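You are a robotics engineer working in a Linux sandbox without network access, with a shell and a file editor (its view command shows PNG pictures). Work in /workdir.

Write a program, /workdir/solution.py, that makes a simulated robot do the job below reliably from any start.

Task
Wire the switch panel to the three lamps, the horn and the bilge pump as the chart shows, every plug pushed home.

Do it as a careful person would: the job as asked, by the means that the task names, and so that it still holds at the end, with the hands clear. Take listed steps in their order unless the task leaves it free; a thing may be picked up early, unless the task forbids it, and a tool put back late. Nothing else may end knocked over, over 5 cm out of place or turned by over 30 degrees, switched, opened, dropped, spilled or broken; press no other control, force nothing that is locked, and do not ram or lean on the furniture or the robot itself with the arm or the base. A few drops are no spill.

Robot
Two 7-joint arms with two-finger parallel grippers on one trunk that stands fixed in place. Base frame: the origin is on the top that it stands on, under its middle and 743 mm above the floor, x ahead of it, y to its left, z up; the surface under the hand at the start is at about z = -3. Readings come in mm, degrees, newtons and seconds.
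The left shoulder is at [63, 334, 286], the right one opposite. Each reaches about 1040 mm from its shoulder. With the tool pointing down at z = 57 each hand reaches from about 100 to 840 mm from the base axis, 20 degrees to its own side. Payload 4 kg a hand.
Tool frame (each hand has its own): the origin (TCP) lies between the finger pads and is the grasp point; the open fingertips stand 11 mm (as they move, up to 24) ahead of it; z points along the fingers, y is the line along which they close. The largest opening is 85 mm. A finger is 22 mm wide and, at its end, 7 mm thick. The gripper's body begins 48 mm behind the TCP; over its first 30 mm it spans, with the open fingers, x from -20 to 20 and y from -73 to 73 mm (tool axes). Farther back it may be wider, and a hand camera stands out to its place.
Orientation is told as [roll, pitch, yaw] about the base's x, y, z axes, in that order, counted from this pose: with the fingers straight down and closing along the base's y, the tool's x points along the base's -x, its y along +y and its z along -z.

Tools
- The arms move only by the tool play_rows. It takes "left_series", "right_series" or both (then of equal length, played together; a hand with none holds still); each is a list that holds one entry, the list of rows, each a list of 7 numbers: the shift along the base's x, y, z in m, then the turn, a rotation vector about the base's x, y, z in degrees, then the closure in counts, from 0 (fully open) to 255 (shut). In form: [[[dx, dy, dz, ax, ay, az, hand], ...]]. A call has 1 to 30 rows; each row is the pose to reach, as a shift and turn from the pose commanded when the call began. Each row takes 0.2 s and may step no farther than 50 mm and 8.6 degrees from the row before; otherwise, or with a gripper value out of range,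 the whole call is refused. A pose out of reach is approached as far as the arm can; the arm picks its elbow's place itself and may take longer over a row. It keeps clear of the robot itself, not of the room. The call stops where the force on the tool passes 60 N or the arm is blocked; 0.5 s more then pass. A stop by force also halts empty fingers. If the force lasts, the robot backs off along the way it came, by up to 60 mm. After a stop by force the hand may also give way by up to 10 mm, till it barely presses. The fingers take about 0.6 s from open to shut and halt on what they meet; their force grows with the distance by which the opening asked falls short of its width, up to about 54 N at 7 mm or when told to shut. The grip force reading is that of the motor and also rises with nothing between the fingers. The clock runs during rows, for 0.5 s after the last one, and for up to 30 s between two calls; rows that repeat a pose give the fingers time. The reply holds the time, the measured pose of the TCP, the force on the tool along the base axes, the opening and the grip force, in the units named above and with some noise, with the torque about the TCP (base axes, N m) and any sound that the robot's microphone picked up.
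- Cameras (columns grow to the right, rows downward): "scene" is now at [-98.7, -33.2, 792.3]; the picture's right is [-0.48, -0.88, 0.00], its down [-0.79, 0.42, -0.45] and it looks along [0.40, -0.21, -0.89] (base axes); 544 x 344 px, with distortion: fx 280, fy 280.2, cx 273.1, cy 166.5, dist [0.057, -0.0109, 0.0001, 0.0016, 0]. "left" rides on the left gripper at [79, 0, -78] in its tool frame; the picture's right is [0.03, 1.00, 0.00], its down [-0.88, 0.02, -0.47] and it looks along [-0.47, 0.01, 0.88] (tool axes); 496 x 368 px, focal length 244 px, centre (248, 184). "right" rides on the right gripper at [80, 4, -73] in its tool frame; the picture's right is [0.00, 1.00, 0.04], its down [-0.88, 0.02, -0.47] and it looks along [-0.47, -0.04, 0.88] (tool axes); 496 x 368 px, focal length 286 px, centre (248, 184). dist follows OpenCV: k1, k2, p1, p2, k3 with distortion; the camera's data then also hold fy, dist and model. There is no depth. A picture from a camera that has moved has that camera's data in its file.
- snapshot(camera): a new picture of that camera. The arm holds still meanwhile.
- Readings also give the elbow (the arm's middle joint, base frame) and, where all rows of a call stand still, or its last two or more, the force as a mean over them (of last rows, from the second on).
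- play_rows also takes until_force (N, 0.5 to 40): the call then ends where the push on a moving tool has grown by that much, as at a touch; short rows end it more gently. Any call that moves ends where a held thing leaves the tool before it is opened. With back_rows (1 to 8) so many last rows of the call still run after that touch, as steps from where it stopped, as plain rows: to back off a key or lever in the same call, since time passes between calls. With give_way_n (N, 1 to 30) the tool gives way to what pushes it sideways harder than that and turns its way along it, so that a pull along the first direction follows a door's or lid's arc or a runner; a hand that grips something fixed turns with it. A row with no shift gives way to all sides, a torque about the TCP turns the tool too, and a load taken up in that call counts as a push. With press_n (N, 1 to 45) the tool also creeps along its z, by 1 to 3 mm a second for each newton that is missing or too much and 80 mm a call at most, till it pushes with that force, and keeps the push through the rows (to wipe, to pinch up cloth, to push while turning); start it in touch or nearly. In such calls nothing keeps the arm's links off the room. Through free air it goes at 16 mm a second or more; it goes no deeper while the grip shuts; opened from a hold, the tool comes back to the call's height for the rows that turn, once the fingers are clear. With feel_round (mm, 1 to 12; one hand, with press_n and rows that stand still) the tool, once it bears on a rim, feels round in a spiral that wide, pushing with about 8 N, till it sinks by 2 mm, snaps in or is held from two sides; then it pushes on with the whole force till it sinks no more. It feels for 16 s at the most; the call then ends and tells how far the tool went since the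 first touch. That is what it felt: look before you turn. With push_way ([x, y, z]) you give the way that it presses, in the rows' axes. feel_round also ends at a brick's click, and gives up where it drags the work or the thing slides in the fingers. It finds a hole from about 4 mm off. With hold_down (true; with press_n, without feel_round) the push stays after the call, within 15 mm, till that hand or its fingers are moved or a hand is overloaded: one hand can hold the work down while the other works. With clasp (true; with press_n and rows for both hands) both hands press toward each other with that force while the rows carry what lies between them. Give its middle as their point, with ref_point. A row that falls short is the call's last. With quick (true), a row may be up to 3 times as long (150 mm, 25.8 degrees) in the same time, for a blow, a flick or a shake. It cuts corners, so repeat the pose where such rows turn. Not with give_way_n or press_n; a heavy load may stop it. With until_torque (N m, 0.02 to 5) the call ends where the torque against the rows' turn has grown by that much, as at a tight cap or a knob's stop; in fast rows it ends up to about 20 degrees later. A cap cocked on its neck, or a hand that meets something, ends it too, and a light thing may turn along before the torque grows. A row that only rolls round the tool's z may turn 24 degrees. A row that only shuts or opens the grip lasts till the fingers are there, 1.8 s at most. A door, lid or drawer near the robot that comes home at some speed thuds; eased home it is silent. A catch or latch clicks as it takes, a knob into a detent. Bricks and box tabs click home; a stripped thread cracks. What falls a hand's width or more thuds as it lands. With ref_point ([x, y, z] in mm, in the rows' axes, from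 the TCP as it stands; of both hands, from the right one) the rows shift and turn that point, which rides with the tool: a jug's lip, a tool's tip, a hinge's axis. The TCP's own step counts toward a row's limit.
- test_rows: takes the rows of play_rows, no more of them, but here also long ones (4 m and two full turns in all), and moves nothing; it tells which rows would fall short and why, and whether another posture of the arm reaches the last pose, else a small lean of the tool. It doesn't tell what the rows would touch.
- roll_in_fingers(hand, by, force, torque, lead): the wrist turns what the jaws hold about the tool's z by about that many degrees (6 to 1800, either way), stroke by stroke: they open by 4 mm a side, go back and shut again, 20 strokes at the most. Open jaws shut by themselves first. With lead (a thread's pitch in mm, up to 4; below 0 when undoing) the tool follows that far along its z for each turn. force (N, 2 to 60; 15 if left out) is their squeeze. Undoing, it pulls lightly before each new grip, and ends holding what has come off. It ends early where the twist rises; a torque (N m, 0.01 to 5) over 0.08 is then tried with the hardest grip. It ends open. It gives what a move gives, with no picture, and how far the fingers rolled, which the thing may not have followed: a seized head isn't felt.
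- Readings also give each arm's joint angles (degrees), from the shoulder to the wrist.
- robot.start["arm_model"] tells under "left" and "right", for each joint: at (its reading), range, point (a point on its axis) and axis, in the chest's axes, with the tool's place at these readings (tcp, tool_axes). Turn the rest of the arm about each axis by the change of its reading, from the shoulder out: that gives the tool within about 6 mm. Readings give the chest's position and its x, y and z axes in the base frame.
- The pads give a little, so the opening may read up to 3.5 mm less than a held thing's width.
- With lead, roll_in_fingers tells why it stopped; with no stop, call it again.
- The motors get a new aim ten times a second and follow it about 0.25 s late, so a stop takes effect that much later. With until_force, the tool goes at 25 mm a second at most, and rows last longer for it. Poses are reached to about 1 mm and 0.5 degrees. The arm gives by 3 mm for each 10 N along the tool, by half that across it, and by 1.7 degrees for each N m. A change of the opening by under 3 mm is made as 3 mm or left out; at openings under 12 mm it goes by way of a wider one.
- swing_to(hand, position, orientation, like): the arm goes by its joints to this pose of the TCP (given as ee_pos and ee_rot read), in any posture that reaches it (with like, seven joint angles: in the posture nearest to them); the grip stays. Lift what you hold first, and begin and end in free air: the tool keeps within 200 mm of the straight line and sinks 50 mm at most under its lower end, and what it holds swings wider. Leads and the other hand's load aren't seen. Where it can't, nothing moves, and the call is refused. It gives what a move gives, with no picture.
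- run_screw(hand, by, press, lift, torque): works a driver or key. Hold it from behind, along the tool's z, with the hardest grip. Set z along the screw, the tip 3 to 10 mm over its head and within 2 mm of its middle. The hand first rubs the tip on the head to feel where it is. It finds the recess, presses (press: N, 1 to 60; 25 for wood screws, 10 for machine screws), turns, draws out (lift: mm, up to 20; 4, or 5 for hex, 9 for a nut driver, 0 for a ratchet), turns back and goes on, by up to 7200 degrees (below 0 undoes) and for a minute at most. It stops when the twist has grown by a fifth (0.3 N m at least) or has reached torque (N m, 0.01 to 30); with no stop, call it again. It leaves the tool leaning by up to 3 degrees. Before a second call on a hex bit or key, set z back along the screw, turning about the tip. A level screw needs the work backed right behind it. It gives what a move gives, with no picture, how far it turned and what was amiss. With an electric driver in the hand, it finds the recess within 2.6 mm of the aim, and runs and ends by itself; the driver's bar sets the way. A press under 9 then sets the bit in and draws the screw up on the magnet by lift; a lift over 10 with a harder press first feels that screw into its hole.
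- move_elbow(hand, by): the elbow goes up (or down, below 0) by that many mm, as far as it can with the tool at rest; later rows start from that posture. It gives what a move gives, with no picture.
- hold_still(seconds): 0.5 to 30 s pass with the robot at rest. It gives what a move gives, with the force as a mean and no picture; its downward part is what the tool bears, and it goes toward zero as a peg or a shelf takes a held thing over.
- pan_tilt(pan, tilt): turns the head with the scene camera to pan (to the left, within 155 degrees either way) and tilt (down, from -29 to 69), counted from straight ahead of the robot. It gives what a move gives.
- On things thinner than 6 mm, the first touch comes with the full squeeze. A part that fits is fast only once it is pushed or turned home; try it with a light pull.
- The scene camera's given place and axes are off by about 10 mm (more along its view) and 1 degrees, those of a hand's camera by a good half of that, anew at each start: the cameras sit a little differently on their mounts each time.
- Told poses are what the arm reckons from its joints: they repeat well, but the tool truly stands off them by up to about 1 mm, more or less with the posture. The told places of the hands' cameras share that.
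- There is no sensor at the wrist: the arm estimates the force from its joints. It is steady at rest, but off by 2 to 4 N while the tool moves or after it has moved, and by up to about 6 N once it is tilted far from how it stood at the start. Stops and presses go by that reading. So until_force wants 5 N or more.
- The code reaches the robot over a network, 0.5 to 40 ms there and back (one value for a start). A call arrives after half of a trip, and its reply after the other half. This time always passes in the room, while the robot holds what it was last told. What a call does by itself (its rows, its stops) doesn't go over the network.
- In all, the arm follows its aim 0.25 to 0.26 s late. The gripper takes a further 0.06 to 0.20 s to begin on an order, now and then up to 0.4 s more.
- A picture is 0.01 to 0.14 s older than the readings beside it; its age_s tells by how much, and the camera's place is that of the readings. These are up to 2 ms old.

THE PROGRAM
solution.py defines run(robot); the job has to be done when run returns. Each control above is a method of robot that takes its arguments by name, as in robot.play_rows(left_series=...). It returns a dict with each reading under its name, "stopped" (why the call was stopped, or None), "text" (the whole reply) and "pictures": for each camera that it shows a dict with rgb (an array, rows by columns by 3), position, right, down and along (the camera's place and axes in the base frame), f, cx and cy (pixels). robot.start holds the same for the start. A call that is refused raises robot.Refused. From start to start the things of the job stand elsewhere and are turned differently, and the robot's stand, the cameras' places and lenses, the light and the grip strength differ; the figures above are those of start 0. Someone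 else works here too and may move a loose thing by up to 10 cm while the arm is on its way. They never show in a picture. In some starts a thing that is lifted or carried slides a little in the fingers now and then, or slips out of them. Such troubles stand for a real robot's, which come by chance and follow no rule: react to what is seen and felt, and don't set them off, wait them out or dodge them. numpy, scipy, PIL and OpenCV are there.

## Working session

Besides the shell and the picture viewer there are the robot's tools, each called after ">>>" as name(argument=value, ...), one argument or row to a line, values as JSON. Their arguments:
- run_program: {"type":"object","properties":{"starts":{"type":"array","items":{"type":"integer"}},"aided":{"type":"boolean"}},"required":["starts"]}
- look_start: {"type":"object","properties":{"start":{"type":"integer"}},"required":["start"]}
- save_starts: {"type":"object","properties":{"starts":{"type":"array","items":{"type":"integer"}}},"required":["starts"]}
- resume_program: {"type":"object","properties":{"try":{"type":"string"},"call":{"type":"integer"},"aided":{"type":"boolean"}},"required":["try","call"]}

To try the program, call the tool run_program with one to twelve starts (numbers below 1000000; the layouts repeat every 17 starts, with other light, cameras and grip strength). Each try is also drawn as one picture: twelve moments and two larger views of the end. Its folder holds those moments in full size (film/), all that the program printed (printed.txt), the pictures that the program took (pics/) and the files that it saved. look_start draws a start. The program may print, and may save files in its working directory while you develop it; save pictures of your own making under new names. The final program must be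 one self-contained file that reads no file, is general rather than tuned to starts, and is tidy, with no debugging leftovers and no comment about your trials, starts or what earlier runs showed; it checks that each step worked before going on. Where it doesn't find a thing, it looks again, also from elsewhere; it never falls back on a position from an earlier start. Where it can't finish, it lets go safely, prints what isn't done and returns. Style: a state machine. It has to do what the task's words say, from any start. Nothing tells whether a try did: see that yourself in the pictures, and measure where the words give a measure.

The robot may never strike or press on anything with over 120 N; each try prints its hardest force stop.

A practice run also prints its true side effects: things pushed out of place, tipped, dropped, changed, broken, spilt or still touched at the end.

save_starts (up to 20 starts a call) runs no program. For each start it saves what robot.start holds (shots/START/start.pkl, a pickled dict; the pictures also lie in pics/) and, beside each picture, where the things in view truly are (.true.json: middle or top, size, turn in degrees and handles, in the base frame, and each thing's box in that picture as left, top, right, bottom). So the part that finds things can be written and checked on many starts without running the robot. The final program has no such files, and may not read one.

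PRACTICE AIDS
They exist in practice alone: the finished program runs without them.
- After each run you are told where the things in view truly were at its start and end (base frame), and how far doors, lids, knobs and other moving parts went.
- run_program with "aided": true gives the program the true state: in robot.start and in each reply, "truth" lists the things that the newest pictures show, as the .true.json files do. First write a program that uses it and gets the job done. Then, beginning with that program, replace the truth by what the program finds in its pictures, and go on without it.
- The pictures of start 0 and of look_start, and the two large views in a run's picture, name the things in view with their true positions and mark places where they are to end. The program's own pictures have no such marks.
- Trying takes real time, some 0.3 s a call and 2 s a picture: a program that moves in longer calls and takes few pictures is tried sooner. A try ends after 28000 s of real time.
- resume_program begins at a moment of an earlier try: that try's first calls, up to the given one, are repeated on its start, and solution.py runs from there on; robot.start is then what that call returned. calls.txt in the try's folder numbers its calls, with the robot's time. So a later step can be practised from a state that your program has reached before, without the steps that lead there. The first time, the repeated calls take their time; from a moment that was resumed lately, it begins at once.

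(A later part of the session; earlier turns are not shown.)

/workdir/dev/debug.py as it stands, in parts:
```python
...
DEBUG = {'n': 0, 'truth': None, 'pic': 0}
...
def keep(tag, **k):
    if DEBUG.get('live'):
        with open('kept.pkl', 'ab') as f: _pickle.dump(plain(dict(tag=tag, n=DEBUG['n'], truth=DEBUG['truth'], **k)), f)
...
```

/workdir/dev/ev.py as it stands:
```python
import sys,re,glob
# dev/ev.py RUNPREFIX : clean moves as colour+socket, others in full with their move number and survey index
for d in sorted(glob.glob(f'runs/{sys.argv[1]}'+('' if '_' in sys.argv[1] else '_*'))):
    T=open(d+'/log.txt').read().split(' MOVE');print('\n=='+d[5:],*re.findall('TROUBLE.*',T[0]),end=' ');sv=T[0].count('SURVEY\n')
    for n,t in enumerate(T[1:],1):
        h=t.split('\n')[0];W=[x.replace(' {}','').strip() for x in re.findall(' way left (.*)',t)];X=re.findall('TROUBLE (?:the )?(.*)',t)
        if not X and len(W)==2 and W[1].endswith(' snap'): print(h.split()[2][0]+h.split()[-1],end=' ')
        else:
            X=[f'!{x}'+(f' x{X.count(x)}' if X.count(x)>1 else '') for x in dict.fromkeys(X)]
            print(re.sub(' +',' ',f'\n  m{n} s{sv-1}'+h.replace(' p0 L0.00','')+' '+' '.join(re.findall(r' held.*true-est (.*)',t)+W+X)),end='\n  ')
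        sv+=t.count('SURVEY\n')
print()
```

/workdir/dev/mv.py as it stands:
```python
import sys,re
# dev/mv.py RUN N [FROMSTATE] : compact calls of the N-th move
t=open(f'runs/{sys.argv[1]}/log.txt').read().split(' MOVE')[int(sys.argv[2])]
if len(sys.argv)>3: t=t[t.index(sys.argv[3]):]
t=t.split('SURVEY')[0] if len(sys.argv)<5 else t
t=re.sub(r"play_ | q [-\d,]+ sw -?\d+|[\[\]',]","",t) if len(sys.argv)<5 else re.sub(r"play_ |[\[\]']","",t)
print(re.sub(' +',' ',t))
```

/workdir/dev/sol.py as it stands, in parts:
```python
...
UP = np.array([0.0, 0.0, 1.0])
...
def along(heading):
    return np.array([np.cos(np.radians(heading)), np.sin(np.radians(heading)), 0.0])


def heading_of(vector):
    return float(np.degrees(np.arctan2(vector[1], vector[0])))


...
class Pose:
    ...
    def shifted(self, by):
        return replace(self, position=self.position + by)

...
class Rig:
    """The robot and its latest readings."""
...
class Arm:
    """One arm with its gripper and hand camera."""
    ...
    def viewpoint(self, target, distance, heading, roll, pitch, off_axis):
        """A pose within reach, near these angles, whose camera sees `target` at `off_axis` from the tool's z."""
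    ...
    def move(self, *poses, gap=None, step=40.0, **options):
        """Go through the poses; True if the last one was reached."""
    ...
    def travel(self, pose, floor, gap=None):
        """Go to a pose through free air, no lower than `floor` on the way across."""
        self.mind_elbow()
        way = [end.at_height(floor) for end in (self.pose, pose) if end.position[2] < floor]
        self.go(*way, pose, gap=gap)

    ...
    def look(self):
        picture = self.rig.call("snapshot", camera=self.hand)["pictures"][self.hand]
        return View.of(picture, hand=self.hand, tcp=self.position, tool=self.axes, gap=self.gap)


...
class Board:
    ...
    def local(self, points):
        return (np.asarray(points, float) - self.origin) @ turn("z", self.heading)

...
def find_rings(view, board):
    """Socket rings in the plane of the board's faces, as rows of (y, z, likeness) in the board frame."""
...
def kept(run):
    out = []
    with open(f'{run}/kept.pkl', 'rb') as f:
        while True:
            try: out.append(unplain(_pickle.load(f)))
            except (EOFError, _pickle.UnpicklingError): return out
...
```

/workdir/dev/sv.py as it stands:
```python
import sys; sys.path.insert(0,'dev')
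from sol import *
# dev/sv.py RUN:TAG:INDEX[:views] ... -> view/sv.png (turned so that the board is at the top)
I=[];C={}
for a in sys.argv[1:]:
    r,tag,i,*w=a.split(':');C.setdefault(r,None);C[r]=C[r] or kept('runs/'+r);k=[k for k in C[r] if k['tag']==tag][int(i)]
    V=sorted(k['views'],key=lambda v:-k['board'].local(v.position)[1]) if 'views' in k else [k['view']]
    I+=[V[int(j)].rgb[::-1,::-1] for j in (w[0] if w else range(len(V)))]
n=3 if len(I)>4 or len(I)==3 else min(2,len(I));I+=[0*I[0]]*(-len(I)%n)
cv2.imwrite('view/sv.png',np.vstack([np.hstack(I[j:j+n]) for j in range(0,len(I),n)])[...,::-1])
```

```bash
cd /workdir && python3 dev/ev.py 017 | grep -v '^ *$' | cut -c1-260; head -40 runs/017_start11/log.txt | cut -c1-170; echo; head -40 runs/017_start13/log.txt | cut -c1-250; grep -n "stopped" runs/017_start16/log.txt | cut -c1-260
```

```text
==017_start11 TROUBLE the panel's sockets are not where they were expected TROUBLE the panel's sockets are not where they were expected TROUBLE the panel's sockets are not where they were expected TROUBLE the panel's sockets are not where they were expected TR
==017_start12 b3 b8 g9 
 m4 s3 0.2 l w(-183,-85,2 h41) w7 a-0 g18 r0 p0 c0.8 -> w(-318,-137,2 h41) 
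  g4 y1 
 m7 s6 -5.5 l y(-110,240,10 h64 p0 L0.83) w15 a-4 g29 r0 p0 c0.5 -> 6 [-1.9 -0.5 0. ] yaw 0 tilt 85 7.4 1.6 -0.0 snap
 m8 s7 4.9 l r(-160,177,2 h-38) w7 a0 g21 r0 p0 c0.6 -> r(-225,121,2 h-38) 
 m9 s8 4.8 l r(-191,98,8 h-34 p0 L0.76) w15 a-19 g25 r0 p0 c1.8 -> r(-86,180,8 h-34) 
 m10 s9 5.0 l w(-197,-127,2 h4) w7 a0 g21 r0 p0 c0.7 -> w(-249,-109,2 h4) 
  w7 w2 
 m13 s12 5.4 l r(-151,232,2 h-46) w7 a0 g21 r0 p5 c0.7 -> r(-264,134,2 h-46) 
 m14 s13 1.8 l r(-147,152,14 h-2 p-8 L0.80) w15 a-0 g25 r0 p-2 c1.8 -> 5 !socket is out of reach with this hold
 m15 s14 5.8 l r(-188,199,2 h-37) w7 a0 g21 r0 p5 c0.7 -> r(-301,100,2 h-37) 
 m16 s15 5.0 l r(-176,118,2 h6) w7 a0 g21 r0 p0 c0.5 -> r(-246,91,2 h6) 
 m17 s16 5.7 l r(-216,59,2 h5) w7 a0 g21 r0 p0 c0.6 -> r(-264,-28,2 h5) 
 m18 s17 5.7 r r(-236,106,2 h-17) w7 a0 g21 r0 p0 c0.6 -> r(-317,134,2 h-17) 
 m19 s18 5.7 r r(-269,118,2 h-15) w7 a0 g21 r0 p0 c0.6 -> r(-319,117,2 h-15) 
  r5 r0 
==017_start13 TROUBLE the panel's sockets are not where they were expected TROUBLE the panel's sockets are not where they were expected TROUBLE the left hand did not get there TROUBLE the left hand did not get there TROUBLE the left hand did not get there TROU
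==017_start15 r5 r0 y1 y6 w7 w2 b3 b8 
 m9 s8 5.2 l g(-153,15,3 h15) w7 a0 g21 r0 p0 c0.5 -> g(-268,15,3 h15) 
  g9 
 m11 s10 -5.0 l g(-109,26,12 h81 p3 L0.74) w15 a-4 g29 r0 p3 c1.0 -> 4 !cord holds the plug back
 m12 s11 -5.0 l g(-98,-35,10 h72 p0 L0.82) w15 a-4 g27 r0 p0 c1.0 -> 4 [-4.6 -0.2 1.2] yaw 0 tilt 81 1.3 -2.2 -5.0 snap
==017_start16 b3 b8 g9 g4 y1 y6 r0 
 m8 s7 -5.5 l r(-93,185,8 h29 p0 L0.89) w15 a-4 g29 r0 p0 c0.5 -> 5 !cord holds the plug back
 m9 s8 -5.5 l r(-86,150,8 h28 p0 L0.85) w15 a-4 g29 r0 p0 c0.5 -> 5 !cord holds the plug back
 m10 s9 -4.5 l r(-87,188,8 h28 p0 L0.82) w15 a-4 g29 r0 p0 c1.5 -> 5 !cord holds the plug back !left hand did not get there
  r5 
 m12 s12 5.2 l w(-188,-103,2 h-14) w7 a0 g21 r0 p0 c0.6 -> w(-267,-115,2 h-14) 
  w7 w2 
==017_start4 
 m1 s0 1.1 l r(-96,126,8 h-32 p0 L0.89) w15 a-4 g29 r0 p0 c0.6 -> 0 [-0.2 0.5 -0.3] yaw 0 tilt 96 6.7 3.7 3.8 4.1 0.2 snap
  r5 w7 
 m4 s3 -5.4 l w(-113,-38,9 h-64 p4 L0.91) w15 a-4 g29 r0 p4 c0.6 -> 2 [-0.3 0.7 1.2] yaw -1 tilt 84 6.7 3.6 0.0 snap
  b3 b8 g9 g4 
 m9 s8 5.1 l y(-127,304,2 h7) w7 a0 g21 r0 p0 c0.8 -> y(-233,275,2 h7) 
  y1 y6 
==017_start7 r5 r0 w7 w2 b3 b8 
 m7 s6 5.3 l g(-180,40,2 h56) w7 a0 g21 r0 p0 c0.6 -> g(-278,57,2 h56) 
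 m8 s7 4.9 l g(-143,21,2 h50) w7 a0 g21 r0 p0 c0.6 -> g(-232,5,2 h50) 
  g9 g4 
 m11 s10 5.7 r y(-141,291,2 h43) w7 a0 g21 r0 p0 c0.7 -> y(-288,316,2 h43) 
 m12 s11 5.1 r y(-129,232,2 h28) w7 a0 g21 r0 p0 c0.7 -> y(-247,253,2 h28) 
  y1 y6 
LOCATE
   #2 t15.9 swing l [338.8, 525.0, 350.2] [-0.3, -0.2, 0.0] F [0.6, 2.2, 2.0] g 85.2 q -93,37,-103,93,-143,-95,-9 sw 58   
   #3 t16.6 play_ l [338.8, 525.1, 350.0] [0.3, 0.3, 0.0] F [0.1, 2.3, 1.4] g 85.2 q -93,37,-103,92,-143,-96,-9 sw 57   
   #4 t26.3 swing r [339.0, -525.3, 349.7] [-0.1, 0.2, 0.1] F [1.3, -0.2, -0.9] g 85.2 q -93,37,-103,92,-143,-96,-9 sw 57   
   #5 t27.1 play_ r [337.7, -524.6, 350.6] [-0.2, -0.3, 0.1] F [0.6, -0.6, -0.7] g 85.2 q -94,37,-104,93,-143,-95,-9 sw 57   
   #6 t28.2 pan_t r [337.7, -524.6, 350.3] [-0.1, -0.3, 0.1] F [0.6, -0.5, -0.6] g 85.2 q -94,37,-104,93,-143,-95,-9 sw 57   
CALIBRATE
   #8 t33.6 play_ r [391.3, 31.6, 112.7] [0.2, -15.2, -4.4] F [-0.1, -0.2, 2.7] g 85.2 q 27,41,-44,102,-124,-53,-104 sw 29   
 sockets [2, 3, 4]
TROUBLE the panel's sockets are not where they were expected
RECOVER
LOCATE
   #11 t35.5 play_ l [338.7, 525.0, 349.8] [0.3, 0.3, 0.0] F [0.1, 2.2, 1.2] g 85.2 q -93,37,-103,93,-143,-96,-9 sw 57   
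   #12 t37.1 move_ r [391.3, 31.0, 112.9] [0.3, -15.2, -4.4] F [-0.2, -0.2, 0.5] g 85.2 q 16,55,-69,102,-107,-72,-115 sw 53   
   #13 t41.9 play_ r [338.2, -524.2, 349.9] [0.1, -0.2, -0.2] F [0.9, 0.0, 0.5] g 85.2 q -87,48,-115,93,-134,-106,-22 sw 78   
   #14 t43.0 pan_t r [338.2, -524.0, 350.0] [0.0, -0.2, -0.2] F [1.1, -0.3, 0.9] g 85.2 q -87,48,-115,93,-134,-106,-22 sw 78   
CALIBRATE
   #16 t45.5 move_ r [338.2, -524.0, 350.2] [0.0, -0.1, -0.2] F [1.2, -0.7, -0.5] g 85.2 q -94,35,-102,93,-145,-94,-7 sw 54   
   #17 t50.3 play_ r [376.5, 25.2, 131.2] [0.0, -14.7, -3.7] F [0.2, 0.8, 0.6] g 85.2 q 26,38,-46,103,-127,-54,-102 sw 29   
 sockets []
TROUBLE the panel's sockets are not where they were expected
RECOVER
LOCATE
   #20 t52.2 play_ l [338.7, 525.1, 349.8] [0.3, 0.3, 0.0] F [0.1, 2.1, 1.2] g 85.2 q -93,37,-103,93,-143,-96,-9 sw 57   
   #21 t54.0 move_ r [376.4, 25.4, 130.7] [0.2, -15.1, -3.9] F [1.3, 0.0, 0.9] g 85.2 q 15,54,-73,103,-109,-74,-115 sw 55   
   #22 t58.8 play_ r [339.1, -524.2, 350.1] [0.0, -0.1, -0.1] F [0.6, -0.6, 0.4] g 85.2 q -87,48,-114,93,-135,-105,-21 sw 76   
   #23 t59.9 pan_t r [339.1, -524.2, 350.0] [0.0, -0.1, -0.1] F [0.6, -0.6, 0.4] g 85.2 q -87,48,-114,93,-135,-105,-21 sw 76   
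CALIBRATE
   #25 t62.4 move_ r [339.0, -524.3, 350.1] [0.0, -0.1, -0.2] F [0.3, -0.3, 0.8] g 85.2 q -93,36,-103,93,-144,-95,-8 sw 56   
   #26 t67.2 play_ r [357.4, 28.0, 147.0] [0.2, -14.9, -3.7] F [2.4, 0.1, 0.4] g 85.2 q 27,36,-47,104,-129,-55,-103 sw 28   
 sockets [4, 8]
TROUBLE the panel's sockets are not where they were expected
RECOVER
LOCATE
   #29 t69.3 play_ l [337.7, 524.7, 349.9] [0.0, -0.1, -0.1] F [0.4, 1.1, 1.4] g 85.2 q -93,37,-103,93,-143,-95,-9 sw 57   
   #30 t71.0 move_ r [356.9, 28.1, 146.5] [0.2, -14.9, -3.7] F [1.4, -0.5, 0.7] g 85.2 q 16,51,-75,104,-111,-75,-116 sw 54   
   #31 t75.7 play_ r [338.7, -524.9, 349.4] [-0.1, 0.1, 0.0] F [-0.4, 1.2, -0.1] g 85.2 q -85,50,-116,93,-133,-108,-24 sw 80   
   #32 t76.7 pan_t r [338.7, -524.9, 349.3] [-0.1, 0.1, 0.0] F [-0.3, 1.2, -0.1] g 85.2 q -85,50,-116,93,-133,-108,-24 sw 80   
CALIBRATE
   #34 t79.3 move_ r [338.4, -524.8, 350.0] [-0.1, 0.1, 0.0] F [1.1, 1.6, 0.3] g 85.2 q -93,37,-103,93,-143,-95,-8 sw 57   

LOCATE
   #2 t12.5 swing r [338.4, -525.0, 350.2] [0.0, -0.1, 0.1] F [1.5, 0.8, 0.1] g 85.3 q -93,37,-103,93,-143,-95,-9 sw 57   
   #3 t13.2 play_ r [338.4, -525.0, 350.1] [-0.1, 0.0, 0.1] F [1.5, 0.8, 0.0] g 85.3 q -93,37,-103,93,-143,-95,-9 sw 57   
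   #4 t23.8 swing l [338.7, 525.1, 350.0] [0.0, 0.2, 0.0] F [0.7, -1.2, 0.1] g 85.3 q -93,37,-103,92,-143,-95,-8 sw 57   
   #5 t24.5 play_ l [338.6, 525.1, 349.9] [-0.2, -0.3, 0.0] F [1.1, 0.2, 0.0] g 85.3 q -94,37,-103,93,-143,-95,-8 sw 57   
   #6 t25.8 pan_t r [338.4, -525.0, 350.1] [-0.1, 0.0, 0.1] F [1.6, 0.5, 0.0] g 85.3 q -93,37,-103,93,-143,-95,-9 sw 57   
CALIBRATE
   #8 t30.6 play_ r [390.5, -104.0, 113.7] [0.3, -14.9, 2.7] F [0.5, 0.3, 1.2] g 85.3 q 5,31,-48,122,-120,-39,-94 sw 25   
 sockets [7]
TROUBLE the panel's sockets are not where they were expected
RECOVER
LOCATE
   #11 t32.6 play_ l [338.7, 525.0, 349.9] [-0.2, -0.3, 0.0] F [1.1, 0.1, -0.2] g 85.3 q -94,37,-103,93,-143,-95,-8 sw 57   
   #12 t34.4 move_ r [390.9, -104.2, 113.5] [0.3, -14.8, 2.7] F [-1.2, 0.3, -0.6] g 85.3 q -7,51,-79,122,-103,-66,-108 sw 55   
   #13 t38.7 play_ r [339.0, -524.3, 350.0] [-0.1, 0.0, 0.0] F [1.2, 0.2, -0.2] g 85.3 q -88,45,-111,93,-136,-103,-19 sw 72   
   #14 t39.7 pan_t r [339.0, -524.3, 349.9] [-0.1, -0.1, 0.0] F [1.3, 0.2, -0.2] g 85.3 q -88,45,-111,93,-136,-103,-19 sw 72   
CALIBRATE
   #16 t42.1 move_ r [339.1, -524.5, 350.0] [-0.2, 0.0, 0.0] F [1.1, 0.5, -0.9] g 85.3 q -93,36,-102,93,-144,-95,-8 sw 56   
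   #17 t45.5 play_ r [373.6, -100.9, 131.2] [0.0, -14.7, 2.7] F [-0.7, -0.6, -0.5] g 85.3 q 5,28,-50,123,-125,-41,-91 sw 24   
 sockets []
TROUBLE the panel's sockets are not where they were expected
RECOVER
LOCATE
   #20 t47.6 play_ l [338.1, 525.1, 350.0] [0.3, 0.1, 0.0] F [0.9, 0.2, 0.6] g 85.3 q -93,37,-103,93,-143,-95,-9 sw 57   
   #21 t49.5 move_ r [373.5, -100.8, 130.9] [0.1, -14.7, 2.7] F [0.7, -0.1, -0.3] g 85.3 q -6,49,-82,122,-107,-68,-109 sw 55   
   #22 t53.1 play_ r [338.1, -525.4, 350.3] [0.3, -0.2, 0.1] F [0.8, 0.6, -1.2] g 85.3 q -88,46,-112,93,-136,-104,-19 sw 74   
   #23 t54.1 pan_t r [338.9, -524.7, 350.1] [0.0, -0.1, -0.2] F [1.2, 0.5, -1.2] g 85.3 q -88,46,-112,93,-136,-103,-20 sw 73   
CALIBRATE
   #25 t56.6 move_ r [339.0, -524.8, 349.8] [-0.1, -0.1, -0.2] F [1.6, -0.6, 0.4] g 85.3 q -94,35,-101,93,-145,-94,-7 sw 54   
   #26 t60.9 play_ r [351.4, -102.9, 147.5] [0.0, -14.7, 2.8] F [0.0, 0.9, -0.3] g 85.3 q 5,24,-52,124,-130,-41,-89 sw 21   
 sockets [0, 1, 2, 3, 4, 8]
   #28 t63.0 move_ r [351.0, -102.9, 147.5] [0.0, -15.0, 2.8] F [-0.6, -0.9, 0.1] g 85.3 q -7,48,-87,124,-109,-70,-111 sw 56   
   #29 t64.6 play_ r [340.9, -126.4, 145.4] [-0.1, -15.4, 37.9] F [0.1, 0.5, -0.7] g 85.3 q -20,56,-98,131,-105,-70,-76 sw 69   
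 sockets [0, 1, 2, 3, 4, 8]
   #31 t67.2 play_ r [339.8, -45.4, 146.3] [-0.2, -14.9, -32.3] F [0.3, -0.9, -1.4] g 85.3 q 12,46,-72,110,-119,-75,-142 sw 48   
 sockets [0, 1, 2, 3]
   #33 t69.3 play_ r [317.4, -39.8, 136.2] [-25.8, -13.6, 9.4] F [2.1, -0.5, -1.8] g 85.3 q 28,55,-69,102,-118,-94,-111 sw 53   
 sockets [0, 1, 2, 3, 4]
   #35 t71.7 play_ r [344.7, -143.4, 152.6] [25.1, -4.5, 1.2] F [0.1, 1.3, 1.4] g 85.3 q -39,67,-104,131,-110,-60,-93 sw 83   
 sockets [0, 1, 2, 3]
349:   #300 t460.7 play_ l [343.9, 247.5, 75.9] [-0.1, -0.2, 3.4] F [1.9, -3.2, 0.8] g 15.2 q -27,39,-61,131,-123,-42,-78 sw 36 ['until_force'] stopped in row 7 (left hand): the force on the tool changed by as much as was asked; the commanded pose now li 
379:   #326 t516.0 play_ l [349.9, 255.5, 76.7] [-0.5, -0.4, 0.2] F [0.9, -6.8, -2.4] g 15.2 q -33,47,-72,130,-116,-51,-81 sw 47 ['until_force'] stopped in row 9 (left hand): the force on the tool changed by as much as was asked; the commanded pose now li 
406:   #349 t563.3 play_ l [349.4, 254.8, 76.3] [-0.9, -0.5, 3.4] F [1.2, -4.2, -1.7] g 15.2 q -31,42,-65,131,-120,-45,-79 sw 41 ['until_force'] stopped in row 7 (left hand): the force on the tool changed by as much as was asked; the commanded pose now li 
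413:   #353 t576.9 play_ l [282.1, 146.8, 76.0] [-0.1, -1.0, 14.3] F [3.3, -2.3, -2.6] g 15.2 q -2,37,-60,133,-123,-40,-114 sw 34 ['until_force'] stopped in row 24 (left hand): the force on the tool changed by as much as was asked; the commanded pose now l 
420:   #359 t585.3 play_ l [330.3, 128.2, 158.1] [-10.2, 1.7, 8.8] F [1.0, -2.1, 0.9] g 72.9 q -25,53,-94,123,-123,-64,-103 sw 65  stopped in row 3 (left hand): the force on the tool passed its limit at 75 N (the readings are from after the  
```

```bash
cd /workdir && cat src/35_sockets.py; sed -n '41,75p' runs/017_start13/log.txt | cut -c1-330; python3 dev/sv.py 017_start11:socket:0 017_start11:socket:1 017_start13:socket:0 017_start13:socket:2
```

```text
# ---------------------------------------------------------------------------- the sockets

def find_rings(view, board):
    """Socket rings in the plane of the board's faces, as rows of (y, z, likeness) in the board frame."""
    step, top, left = 0.5, 85.0, 460.0
    grid = board.world(lattice((0, left, top), (0, 0, -step), (0, -step, 0), 180, 1660))
    grey = view.rgb.mean(axis=-1, dtype=np.float32)
    grey[view.outline(gripper_solids(view.tcp, view.tool, view.gap, 2.0)[1:])] = 255
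    face = cv2.GaussianBlur(view.sample(grey, grid, 255.0), (0, 0), 0.8)
    radius = np.hypot(*np.mgrid[-15:16, -15:16]) * step
    match = np.zeros(face.shape, np.float32)
    for size in RING_RADIUS * np.array([0.9, 1.05, 1.2]):
        ring = 1.2 * np.exp(-((radius - size) / 0.9) ** 2) - ramp(radius, size - 0.3, size - 1.6)
        match[15:-15, 15:-15] = np.maximum(
            match[15:-15, 15:-15], cv2.matchTemplate(face, ring.astype(np.float32), cv2.TM_CCOEFF_NORMED))
    window = np.ones((25, 25), np.uint8)
    brightest = cv2.dilate(cv2.blur(face, (5, 5)), window)
    match[(brightest > 1.7 * cv2.medianBlur(face.astype(np.uint8), 25)) | (brightest > 200)] = 0
    rings = []
    for row, column in np.argwhere((match == cv2.dilate(match, window)) & (match > 0.5)):
        weight = np.maximum(match[row - 3:row + 4, column - 3:column + 4] - 0.6 * match[row, column], 0)
        down, right = np.array(ndimage.center_of_mass(weight)) - 3 + (row, column)
        rings.append((left - right * step, top - down * step, match[row, column]))
    return np.reshape(rings, (-1, 3))


def sight_sockets(view, board, slack):
    """The pixels of the sockets in a view, by socket; all of them may lie `slack` off their expected places."""
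    rings = find_rings(view, board)
    best, top = {}, 0.0
    for stretch in 1 + np.linspace(-1, 1, 11) * slack / 240:
        misses = rings[None, :, :2] - board.local(board.sockets())[:, None, 1:] * (stretch, 1)
        for shift in misses[np.linalg.norm(misses, axis=-1) < slack]:
            distance = np.linalg.norm((misses - shift) / (4 + slack / 6, 3 + slack / 10), axis=-1)
            pairs = {socket: row.argmin() for socket, row in enumerate(distance) if row.min() < 1}
            score = sum(1 - 0.2 * distance[pair] for pair in pairs.items()) - 0.3 * np.linalg.norm(shift) / slack
            if score > top:
                best, top = pairs, score
    return {socket: view.project(board.world((0, *rings[ring, :2]))) for socket, ring in best.items()}


def adjust(rough, sightings):
    """Fit the board and the hand cameras' mounts to the sightings, each an uncorrected view with its pixels.

    Returns the board, the mounts by hand and the typical miss in pixels.
    """
    offsets = [(0.1, 0.3, 0.1)] * len(PANEL_SOCKETS) + [(0.7, 2.0, 0.7)] * len(DEVICE_SOCKETS)
    spread = np.concatenate([(25, 25, 10, 3, 0.06), np.ravel(offsets), np.tile((6, 6, 9, 0.6, 0.6, 0.6), 2),
                             np.tile((0.3, 0.3, 0.3, 0.05, 0.05, 0.05), len(sightings))])

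    def unpack(unit):
        pose, shifts, cameras = np.split(unit * spread, (5, 5 + rough.offsets.size))
        board = Board(rough.origin + pose[:3], rough.heading + pose[3], rough.scale + pose[4], shifts.reshape(-1, 3))
        cameras = cameras.reshape(-1, 6)
        return board, dict(zip(HANDS, cameras)), cameras[2:]

    def misses(unit):
        board, mounts, wobbles = unpack(unit)
        sockets = board.sockets()
        return np.concatenate([view.corrected(mounts[view.hand] + wobble).project(sockets[list(pixels)])
                               - list(pixels.values()) for (view, pixels), wobble in zip(sightings, wobbles)]).ravel()

    def residuals(unit):
        miss = misses(unit) / 0.25
        return np.concatenate([miss / (1 + (miss / 3) ** 2) ** 0.25, unit])

    unit = optimize.least_squares(residuals, np.zeros(len(spread)), method="lm", ftol=1e-4).x
    DEBUG['wobble'] = unpack(unit)[2]  # DEBUG
    return (*unpack(unit)[:2], float(np.sqrt(np.mean(misses(unit) ** 2))))
   #37 t73.6 move_ r [345.2, -143.7, 152.7] [24.9, -4.6, 1.1] F [0.3, 0.1, 0.6] g 85.3 q -43,46,-87,131,-126,-35,-73 sw 54   
   #38 t75.7 play_ r [262.3, -93.0, 143.5] [-0.1, -30.1, 3.3] F [0.5, -0.2, 0.2] g 85.3 q 32,24,-58,139,-107,-53,-143 sw 23   
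 sockets [0, 1, 2, 3, 4, 7, 8, 9]
   #40 t77.8 move_ r [262.6, -93.2, 142.9] [-0.1, -29.9, 3.3] F [-1.0, -0.2, -0.1] g 85.3 q 22,47,-87,139,-104,-84,-154 sw 55   
   #41 t80.1 play_ r [343.9, -331.8, 178.0] [0.4, -5.0, 3.2] F [0.0, 0.7, -0.7] g 85.3 q -45,76,-125,128,-118,-107,-88 sw 107   
 sockets [3, 4, 8, 9]
   #43 t82.8 move_ r [344.4, -331.4, 178.4] [0.0, -5.0, 3.2] F [1.0, -1.3, -0.5] g 85.3 q -64,42,-98,128,-129,-65,-57 sw 54   
   #44 t84.7 play_ r [338.4, -524.8, 349.7] [0.1, -0.2, -0.2] F [0.3, 0.9, -1.0] g 85.3 q -88,46,-112,93,-136,-103,-19 sw 73   
   #45 t90.2 play_ l [320.3, -97.8, 147.1] [0.0, -15.0, 3.1] F [-1.0, -0.2, -0.5] g 85.3 q -102,-33,-160,96,-175,-45,-67 sw -12   
 sockets [0, 1, 2, 3, 4, 7, 8]
   #47 t92.0 play_ l [341.8, -139.2, 143.1] [0.2, -15.2, 38.4] F [0.3, -0.3, 0.9] g 85.3 q -106,-44,-164,75,-175,-65,-102 sw -12   
 sockets [0, 1, 2, 3, 4]
   #49 t94.9 play_ l [333.3, -52.6, 144.6] [0.2, -15.1, -32.0] F [0.2, -0.1, -0.9] g 85.3 q -121,-24,-176,110,-171,-31,-30 sw -3   
 sockets [0, 1, 2, 3, 4]
   #51 t96.4 play_ l [325.1, -52.0, 142.2] [-7.7, -16.5, -16.4] F [-0.9, -1.4, 0.7] g 85.3 q -120,-23,-173,115,-176,-23,-40 sw -4   {'left hand out of reach, approached as far as the arm can': 'row 3 (row 3: joint 3, 5 at its end (1 is at the shoulder); short by 2.0 mm and 4.0 degrees)'}
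TROUBLE the left hand did not get there
RECOVER
LOCATE
   #53 t98.9 move_ r [338.5, -525.0, 349.8] [-0.2, -0.1, -0.2] F [0.8, -1.0, -1.0] g 85.3 q -93,37,-103,93,-143,-95,-9 sw 57   
   #54 t99.6 play_ r [338.6, -524.9, 349.7] [-0.2, -0.1, -0.2] F [0.7, -1.1, -0.9] g 85.3 q -93,37,-103,93,-143,-95,-9 sw 57   
   #55 t101.1 play_ l [326.5, 24.1, 232.7] [-5.5, -15.2, -14.5] F [-1.4, 0.2, 0.3] g 85.3 q -126,-8,-174,115,-175,-41,-35 sw -3   {'left hand out of reach, approached as far as the arm can': 'row 5 (row 5: joint 3, 5 at its end (1 is at the shoulder); short by 40.0 mm and 2.0 degrees)'}
TROUBLE the left hand did not get there
RECOVER
LOCATE
   #57 t103.1 play_ r [338.6, -524.9, 349.7] [-0.2, -0.2, -0.2] F [0.7, -1.0, -1.0] g 85.3 q -93,37,-103,93,-143,-95,-9 sw 57   
   #58 t103.8 play_ l [325.4, 45.3, 237.2] [-5.0, -15.1, -14.2] F [-0.4, -0.8, -0.7] g 85.3 q -127,-5,-172,116,-175,-42,-34 sw -3   {'left hand out of reach, approached as far as the arm can': 'row 1 (row 1: joint 3, 5 at its end (1 is at the shoulder); short by 18.0 mm and 1.0 degrees)'}
TROUBLE the left hand did not get there
RECOVER
LOCATE
   #60 t105.7 play_ r [338.8, -524.9, 349.7] [-0.1, 0.3, 0.3] F [0.6, -0.9, -1.6] g 85.3 q -93,37,-103,92,-143,-96,-9 sw 57   
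   #61 t106.4 play_ l [323.9, 65.4, 241.5] [-4.6, -14.6, -13.4] F [-0.8, 0.3, -0.2] g 85.3 q -127,-3,-171,117,-176,-43,-32 sw -3   {'left hand out of reach, approached as far as the arm can': 'row 1 (row 1: joint 3, 5 at its end (1 is at the shoulder); short by 18.0 mm and 1.0 degrees)'}
TROUBLE the left hand did not get there
RECOVER
LOCATE
   #63 t108.3 play_ r [338.8, -524.8, 349.7] [-0.2, 0.3, 0.3] F [0.5, -1.0, -1.5] g 85.3 q -93,37,-103,92,-143,-96,-9 sw 57   
```

View /workdir/view/sv.png

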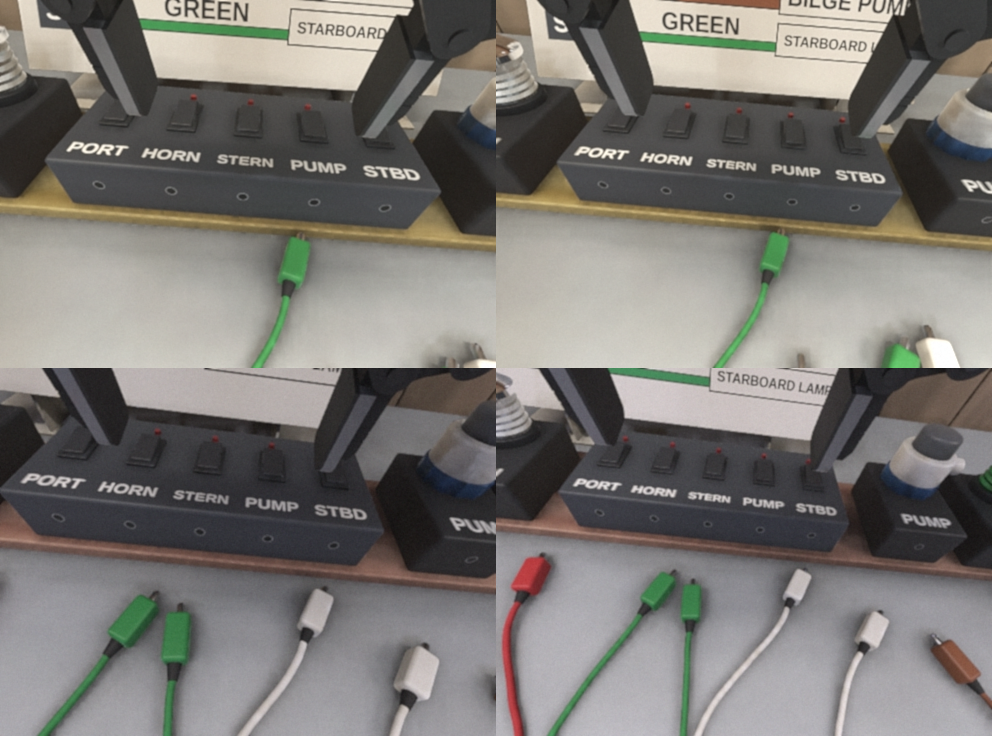

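```bash
cd /workdir && cat > /tmp/t.py <<'E'
import sys,glob; sys.path.insert(0,'dev')
from sol import *
for r in ['017_start11','017_start13']:
    K=[k for k in kept('runs/'+r) if k['tag']=='socket']
    for k in K[:3]:
        b=k['board'];print(r,b.origin,round(b.heading,1),find_rings(k['view'],b).round(2).tolist())
    print(K[-1]['board'].origin,K[-1]['board'].heading,K[-1]['board'].scale)
for r in sorted(glob.glob('runs/01[5-7]*')):
    K=kept(r);a=K[0]['board'];b=K[-1]['board'];print(r[5:],b.local(a.origin),round(a.heading-b.heading,1),end='; ')
E
python3 /tmp/t.py
```

```text
017_start11 [444.   23.3  -5. ] -4.2 [[-112.47, 4.83, 0.9], [-54.09, 3.47, 0.88], [5.43, 3.0, 0.52]]
017_start11 [446.  18.  -5.] -3.8 []
017_start11 [446.   19.5  -5. ] -3.8 [[-222.68, 4.33, 0.57], [-103.34, 3.13, 0.74]]
[446.   19.5  -5. ] -3.75 1.0
017_start13 [ 432.9 -106.    -5. ] 3.0 [[151.44, 3.08, 0.65]]
017_start13 [ 432.9 -103.    -5. ] 2.8 []
017_start13 [ 429.9 -103.    -5. ] 2.8 [[138.36, 6.02, 0.78], [82.67, 5.86, 0.77], [27.14, 5.89, 0.8], [-28.28, 5.54, 0.79], [-83.72, 5.38, 0.8], [-203.84, 5.01, 0.55]]
[399.7 -89.5  -2.4] 3.105455441480223 0.9739661722002394
015_start0 [ 2.4 -9.4 -2.8] 1.0; 015_start1 [18.7 -9.7 -4.8] -0.4; 015_start10 [  5.3 -14.3  -2.6] -0.2; 015_start14 [ 18.8 -20.1   3. ] 0.1; 015_start2 [-11.7  -2.3   4.1] -0.7; 015_start6 [ 8.6 13.3  3.3] -0.6; 016_start0 [ 2.5 -9.6 -2.6] 1.0; 016_start3 [ 4.2 -0.2  3.2] 0.2; 016_start5 [-8.3 20.6  4.4] -0.9; Traceback (most recent call last):
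  File "/tmp/t.py", line 9, in <module>
    K=kept(r);a=K[0]['board'];b=K[-1]['board'];print(r[5:],b.local(a.origin),round(a.heading-b.heading,1),end='; ')
                                ~~~~~^^^^^^^^^
KeyError: 'board'
```

```bash
cd /workdir && for m in 8 10; do python3 dev/mv.py 017_start16 $m CARRY | cut -c1-130; done; sed -n '417,424p' runs/017_start16/log.txt | cut -c1-420; python3 dev/sv.py 017_start16:survey:7:01 017_start16:survey:9:1 017_start16:survey:10:01 017_start16:survey:11:1
```

```text
CARRY
 #298 t454.7 l 317.4 142.7 75.7 -0.1 0.0 21.1 F -0.5 2.0 0.3 g 15.2 until_force 
 #299 t455.4 l 317.4 142.7 75.6 -0.1 0.0 21.2 F -0.5 2.0 0.3 g 15.2 until_force 
 #300 t460.7 l 343.9 247.5 75.9 -0.1 -0.2 3.4 F 1.9 -3.2 0.8 g 15.2 until_force stopped in row 7 (left hand): the force on the too
TROUBLE the cord holds the plug back
RECOVER
 #301 t461.6 l 343.8 247.8 76.3 -0.5 -0.1 3.1 F 2.5 -4.8 -0.4 g 15.2 until_force 
LAY_DOWN
 #302 t462.4 l 343.8 247.9 76.0 -0.2 -0.3 3.2 F 0.8 -2.9 -1.9 g 15.2 until_force 
 #303 t468.9 l 329.9 175.7 76.2 0.3 0.0 12.0 F -0.5 1.0 -1.4 g 15.2 until_force 
 #304 t475.3 l 317.0 105.4 75.9 0.2 0.4 20.5 F -0.3 0.7 -0.9 g 15.2 until_force 
 #305 t480.4 l 317.5 105.0 20.4 0.2 0.4 21.0 F -1.0 -1.5 2.1 g 15.2 until_force 
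 #306 t481.6 l 317.4 105.4 20.3 0.0 0.0 21.0 F -1.4 -1.5 0.0 g 25.0 
 #307 t482.9 l 317.7 105.6 78.3 -0.1 -0.1 21.0 F 0.2 -1.1 -0.5 g 25.0 

CARRY
 #347 t557.0 l 325.1 145.8 76.0 0.1 0.1 20.9 F 0.0 0.1 -1.9 g 15.2 until_force 
 #348 t557.8 l 325.2 145.8 76.0 0.2 0.1 20.9 F 0.3 0.2 -1.6 g 15.2 until_force 
 #349 t563.3 l 349.4 254.8 76.3 -0.9 -0.5 3.4 F 1.2 -4.2 -1.7 g 15.2 until_force stopped in row 7 (left hand): the force on the to
TROUBLE the cord holds the plug back
RECOVER
 #350 t564.2 l 348.8 254.5 76.2 -0.2 -0.3 3.5 F 1.7 -5.1 -2.4 g 15.2 until_force 
LAY_DOWN
 #351 t565.0 l 349.0 254.8 76.1 -0.6 -0.5 3.6 F 1.1 -5.4 -2.3 g 15.2 until_force 
 #352 t571.5 l 307.6 194.4 76.2 0.1 -0.3 9.2 F 4.9 0.7 -0.3 g 15.2 until_force 
 #353 t576.9 l 282.1 146.8 76.0 -0.1 -1.0 14.3 F 3.3 -2.3 -2.6 g 15.2 until_force stopped in row 24 (left hand): the force on the 
 #354 t579.5 l 284.3 146.6 75.2 -0.2 -1.1 14.4 F 0.7 -1.1 0.5 g 25.0 
 #355 t580.9 l 290.8 147.5 128.9 -1.2 -2.5 14.1 F 30.9 -3.4 -26.8 g 24.2 
 #356 t582.0 l 301.9 144.0 125.4 -0.1 -0.5 14.1 F 4.4 -1.6 -4.6 g 24.6 
 #357 t582.8 l 305.4 143.8 133.3 -0.2 -0.7 14.1 F 7.1 -1.0 -10.2 g 24.6 

   #357 t582.8 play_ l [305.4, 143.8, 133.3] [-0.2, -0.7, 14.1] F [7.1, -1.0, -10.2] g 24.6 q -12,34,-71,125,-135,-51,-99 sw 36   
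SURVEY
   #358 t584.1 move_ l [304.8, 144.2, 133.1] [0.0, -0.9, 14.4] F [9.3, -0.3, -10.4] g 24.6 q -15,48,-86,125,-123,-65,-115 sw 55   
   #359 t585.3 play_ l [330.3, 128.2, 158.1] [-10.2, 1.7, 8.8] F [1.0, -2.1, 0.9] g 72.9 q -25,53,-94,123,-123,-64,-103 sw 65  stopped in row 3 (left hand): the force on the tool passed its limit at 75 N (the readings are from after the  
TROUBLE the left hand did not get there
RECOVER
SURVEY
   #360 t586.9 play_ l [369.3, 230.1, 232.0] [1.8, 25.7, -8.2] F [-1.6, -2.7, -1.6] g 84.6 q -24,61,-93,91,-140,-106,-63 sw 74   
```

View /workdir/view/sv.png

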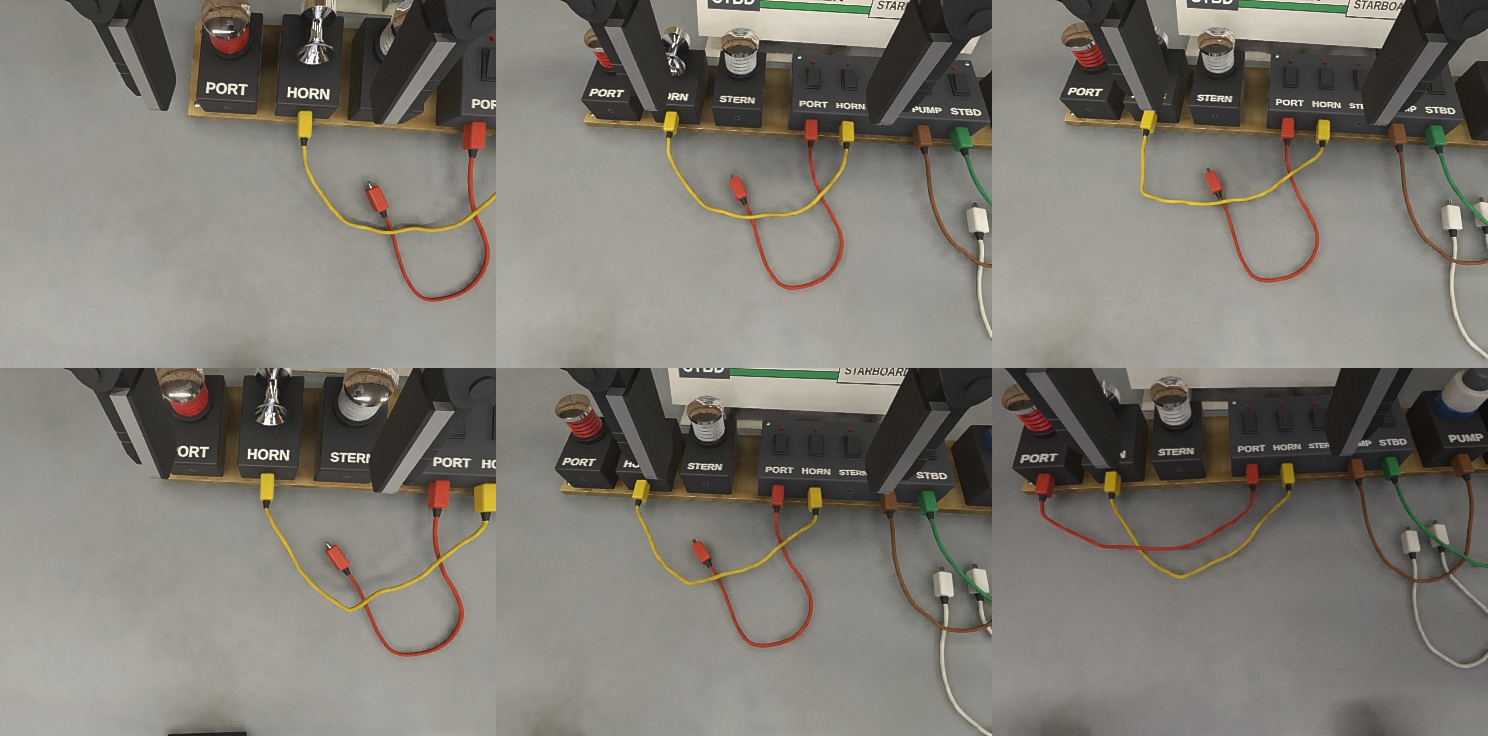

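```bash
cd /workdir && cat dev/build.sh; sed -n '352,358p' runs/017_start16/calls.txt | cut -c1-100; cat > dev/x2.py <<'E'

def run(robot):
    DEBUG['live'] = True
    rig = Rig(robot); L, R = Arm(rig, 'left'), Arm(rig, 'right')
    L.asked_gap = 24
    print(L.position, L.force)
    keep('close', view=L.look())
    t = L.position - 15 * UP
    R.travel(R.viewpoint(t, 260, 75, 0, -40, 25), 300)
    keep('close', view=R.look())
E
dev/build.sh dev/x2.py
```

```text
#!/bin/bash
# dev/build.sh [final|EXTRA.py] : solution.py from src/*.py; lines ending in "# DEBUG" and dev/debug.py only in dev builds
cd /workdir
if [ "$1" = final ]; then cat src/*.py | grep -v '# DEBUG$' > solution.py
else cat src/*.py dev/debug.py $1 > solution.py; fi
cat src/*.py dev/debug.py > dev/sol.py
python3 -m py_compile solution.py
352 571.5 s play_rows
353 576.9 s play_rows
354 579.5 s play_rows
355 580.9 s play_rows
356 582.0 s play_rows
357 582.8 s play_rows
358 584.1 s move_elbow
```

>>> resume_program(
  try="017_start16",
  call=355,
)

```text
start 16: the program crashed; ended at 581 s after 0 calls; force stops 0; side effects: wire yellow lead is still touched; picture: runs/018_start16/film.png
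truly, at the start (base frame, mm): red lead middle [198.0, 122.0, -4.0]; red plug middle [300.0, 146.0, -1.0], turned -89.0 degrees; red plug middle [298.0, 101.0, -1.0], turned -88.0 degrees; yellow lead middle [247.0, 268.0, -5.0]; yellow plug middle [361.0, 263.0, -1.0], turned -112.0 degrees; yellow plug middle [323.0, 209.0, -1.0], turned -103.0 degrees; white lead middle [160.0, -161.0, -5.0]; white plug middle [256.0, -149.0, -1.0], turned -106.0 degrees; white plug middle [257.0, -190.0, -1.0], turned -106.0 degrees; brown lead middle [198.0, -229.0, -3.0]; brown plug middle [310.0, -256.0, -1.0], turned -113.0 degrees; brown plug middle [271.0, -278.0, -1.0], turned -102.0 degrees; green lead middle [219.0, 56.0, -5.0]; green plug middle [346.0, 74.0, -1.0], turned -105.0 degrees; green plug middle [269.0, -50.0, -1.0], turned -142.0 degrees; wiring chart middle [624.0, -26.0, 139.0], turned -101.0 degrees
truly, at the end (base frame, mm): red lead middle [261.0, 67.0, 2.0]; red plug middle [324.0, 152.0, -1.0], turned -61.0 degrees; red plug middle [385.0, 44.0, 28.0], turned -99.0 degrees; yellow lead middle [320.0, 132.0, 70.0]; yellow plug middle [412.0, 229.0, 29.0], turned -92.0 degrees; yellow plug middle [377.0, -1.0, 29.0], turned -104.0 degrees; white lead middle [159.0, -162.0, -5.0]; white plug middle [257.0, -149.0, -1.0], turned -104.0 degrees; white plug middle [257.0, -190.0, -1.0], turned -104.0 degrees; brown lead middle [256.0, -156.0, 13.0]; brown plug middle [364.0, -97.0, 28.0], turned -98.0 degrees; brown plug middle [341.0, -243.0, 28.0], turned -99.0 degrees; green lead middle [250.0, -233.0, 16.0]; green plug middle [356.0, -144.0, 29.0], turned -99.0 degrees; green plug middle [327.0, -337.0, 28.0], turned -99.0 degrees; wiring chart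 middle [624.0, -26.0, 139.0], turned -101.0 degrees
Traceback (most recent call last):
  File "solution.py", line 1710, in run
    rig = Rig(robot); L, R = Arm(rig, 'left'), Arm(rig, 'right')
                             ~~~^^^^^^^^^^^^^
  File "solution.py", line 293, in __init__
    self.camera_place = (rig.robot.start["pictures"][hand]["position"] - self.position) @ self.axes
                         ~~~~~~~~~~~~~~~~~~~~~~~~~~~^^^^^^
KeyError: 'left'
```

```bash
cd /workdir && sed -i "s/^    rig = Rig(robot); L/    robot.start['pictures'] = {h: robot.snapshot(camera=h)['pictures'][h] for h in HANDS}\n    rig = Rig(robot); L/" dev/x2.py && dev/build.sh dev/x2.py
```

```text
(no output)
```

>>> resume_program(
  try="017_start16",
  call=355,
)

```text
start 16: the program ran to its end; ended at 587 s after 6 calls; force stops 0; side effects: wire yellow lead is still touched; picture: runs/019_start16/film.png
truly, at the start (base frame, mm): red lead middle [198.0, 122.0, -4.0]; red plug middle [300.0, 146.0, -1.0], turned -89.0 degrees; red plug middle [298.0, 101.0, -1.0], turned -88.0 degrees; yellow lead middle [247.0, 268.0, -5.0]; yellow plug middle [361.0, 263.0, -1.0], turned -112.0 degrees; yellow plug middle [323.0, 209.0, -1.0], turned -103.0 degrees; white lead middle [160.0, -161.0, -5.0]; white plug middle [256.0, -149.0, -1.0], turned -106.0 degrees; white plug middle [257.0, -190.0, -1.0], turned -106.0 degrees; brown lead middle [198.0, -229.0, -3.0]; brown plug middle [310.0, -256.0, -1.0], turned -113.0 degrees; brown plug middle [271.0, -278.0, -1.0], turned -102.0 degrees; green lead middle [219.0, 56.0, -5.0]; green plug middle [346.0, 74.0, -1.0], turned -105.0 degrees; green plug middle [269.0, -50.0, -1.0], turned -142.0 degrees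; wiring chart middle [624.0, -26.0, 139.0], turned -101.0 degrees
truly, at the end (base frame, mm): red lead middle [261.0, 67.0, 2.0]; red plug middle [324.0, 152.0, -1.0], turned -61.0 degrees; red plug middle [385.0, 44.0, 28.0], turned -99.0 degrees; yellow lead middle [320.0, 131.0, 72.0]; yellow plug middle [412.0, 229.0, 31.0], turned -91.0 degrees; yellow plug middle [377.0, -1.0, 29.0], turned -105.0 degrees; white lead middle [159.0, -162.0, -5.0]; white plug middle [257.0, -149.0, -1.0], turned -104.0 degrees; white plug middle [257.0, -190.0, -1.0], turned -104.0 degrees; brown lead middle [256.0, -156.0, 13.0]; brown plug middle [364.0, -97.0, 28.0], turned -98.0 degrees; brown plug middle [341.0, -243.0, 28.0], turned -99.0 degrees; green lead middle [250.0, -233.0, 16.0]; green plug middle [327.0, -337.0, 28.0], turned -99.0 degrees; wiring chart middle [624.0, -26.0, 139.0], turned -101.0 degrees
[290.7 147.2 128.7] [ 30.9  -3.4 -26.8]
```

```bash
cd /workdir && python3 dev/sv.py 019_start16:close:0 019_start16:close:1 && python3 -c "
import cv2;i=cv2.imread('view/sv.png');cv2.imwrite('view/sv.png',cv2.resize(i,None,fx=1.5,fy=1.5,interpolation=cv2.INTER_CUBIC))"
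```

```text
(no output)
```

View /workdir/view/sv.png

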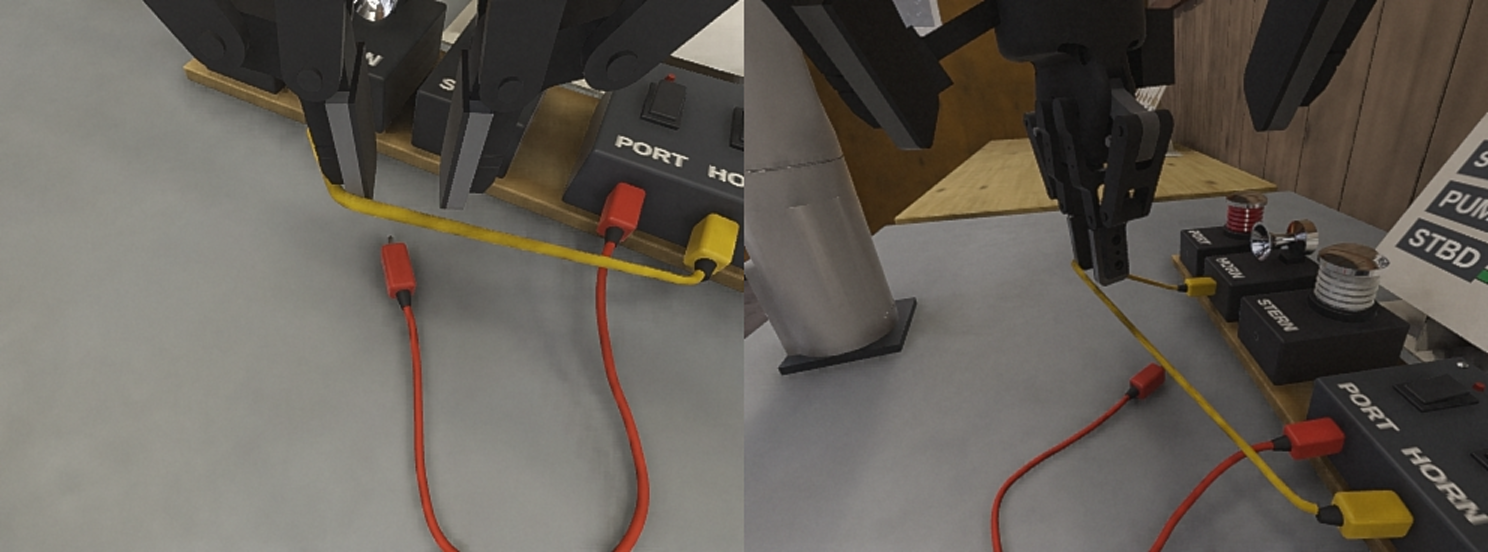

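```bash
cd /workdir && cat >> dev/x2.py <<'E'
    F = L.force
    L.move(L.pose.shifted(55 * along(heading_of(F))), step=10); print(L.position, L.force)
    keep('close', view=R.look())
    L.move(L.pose.shifted(50 * UP), step=10, until_force=12); print(L.position, L.force)
    keep('close', view=R.look())
E
dev/build.sh dev/x2.py
```

```text
(no output)
```

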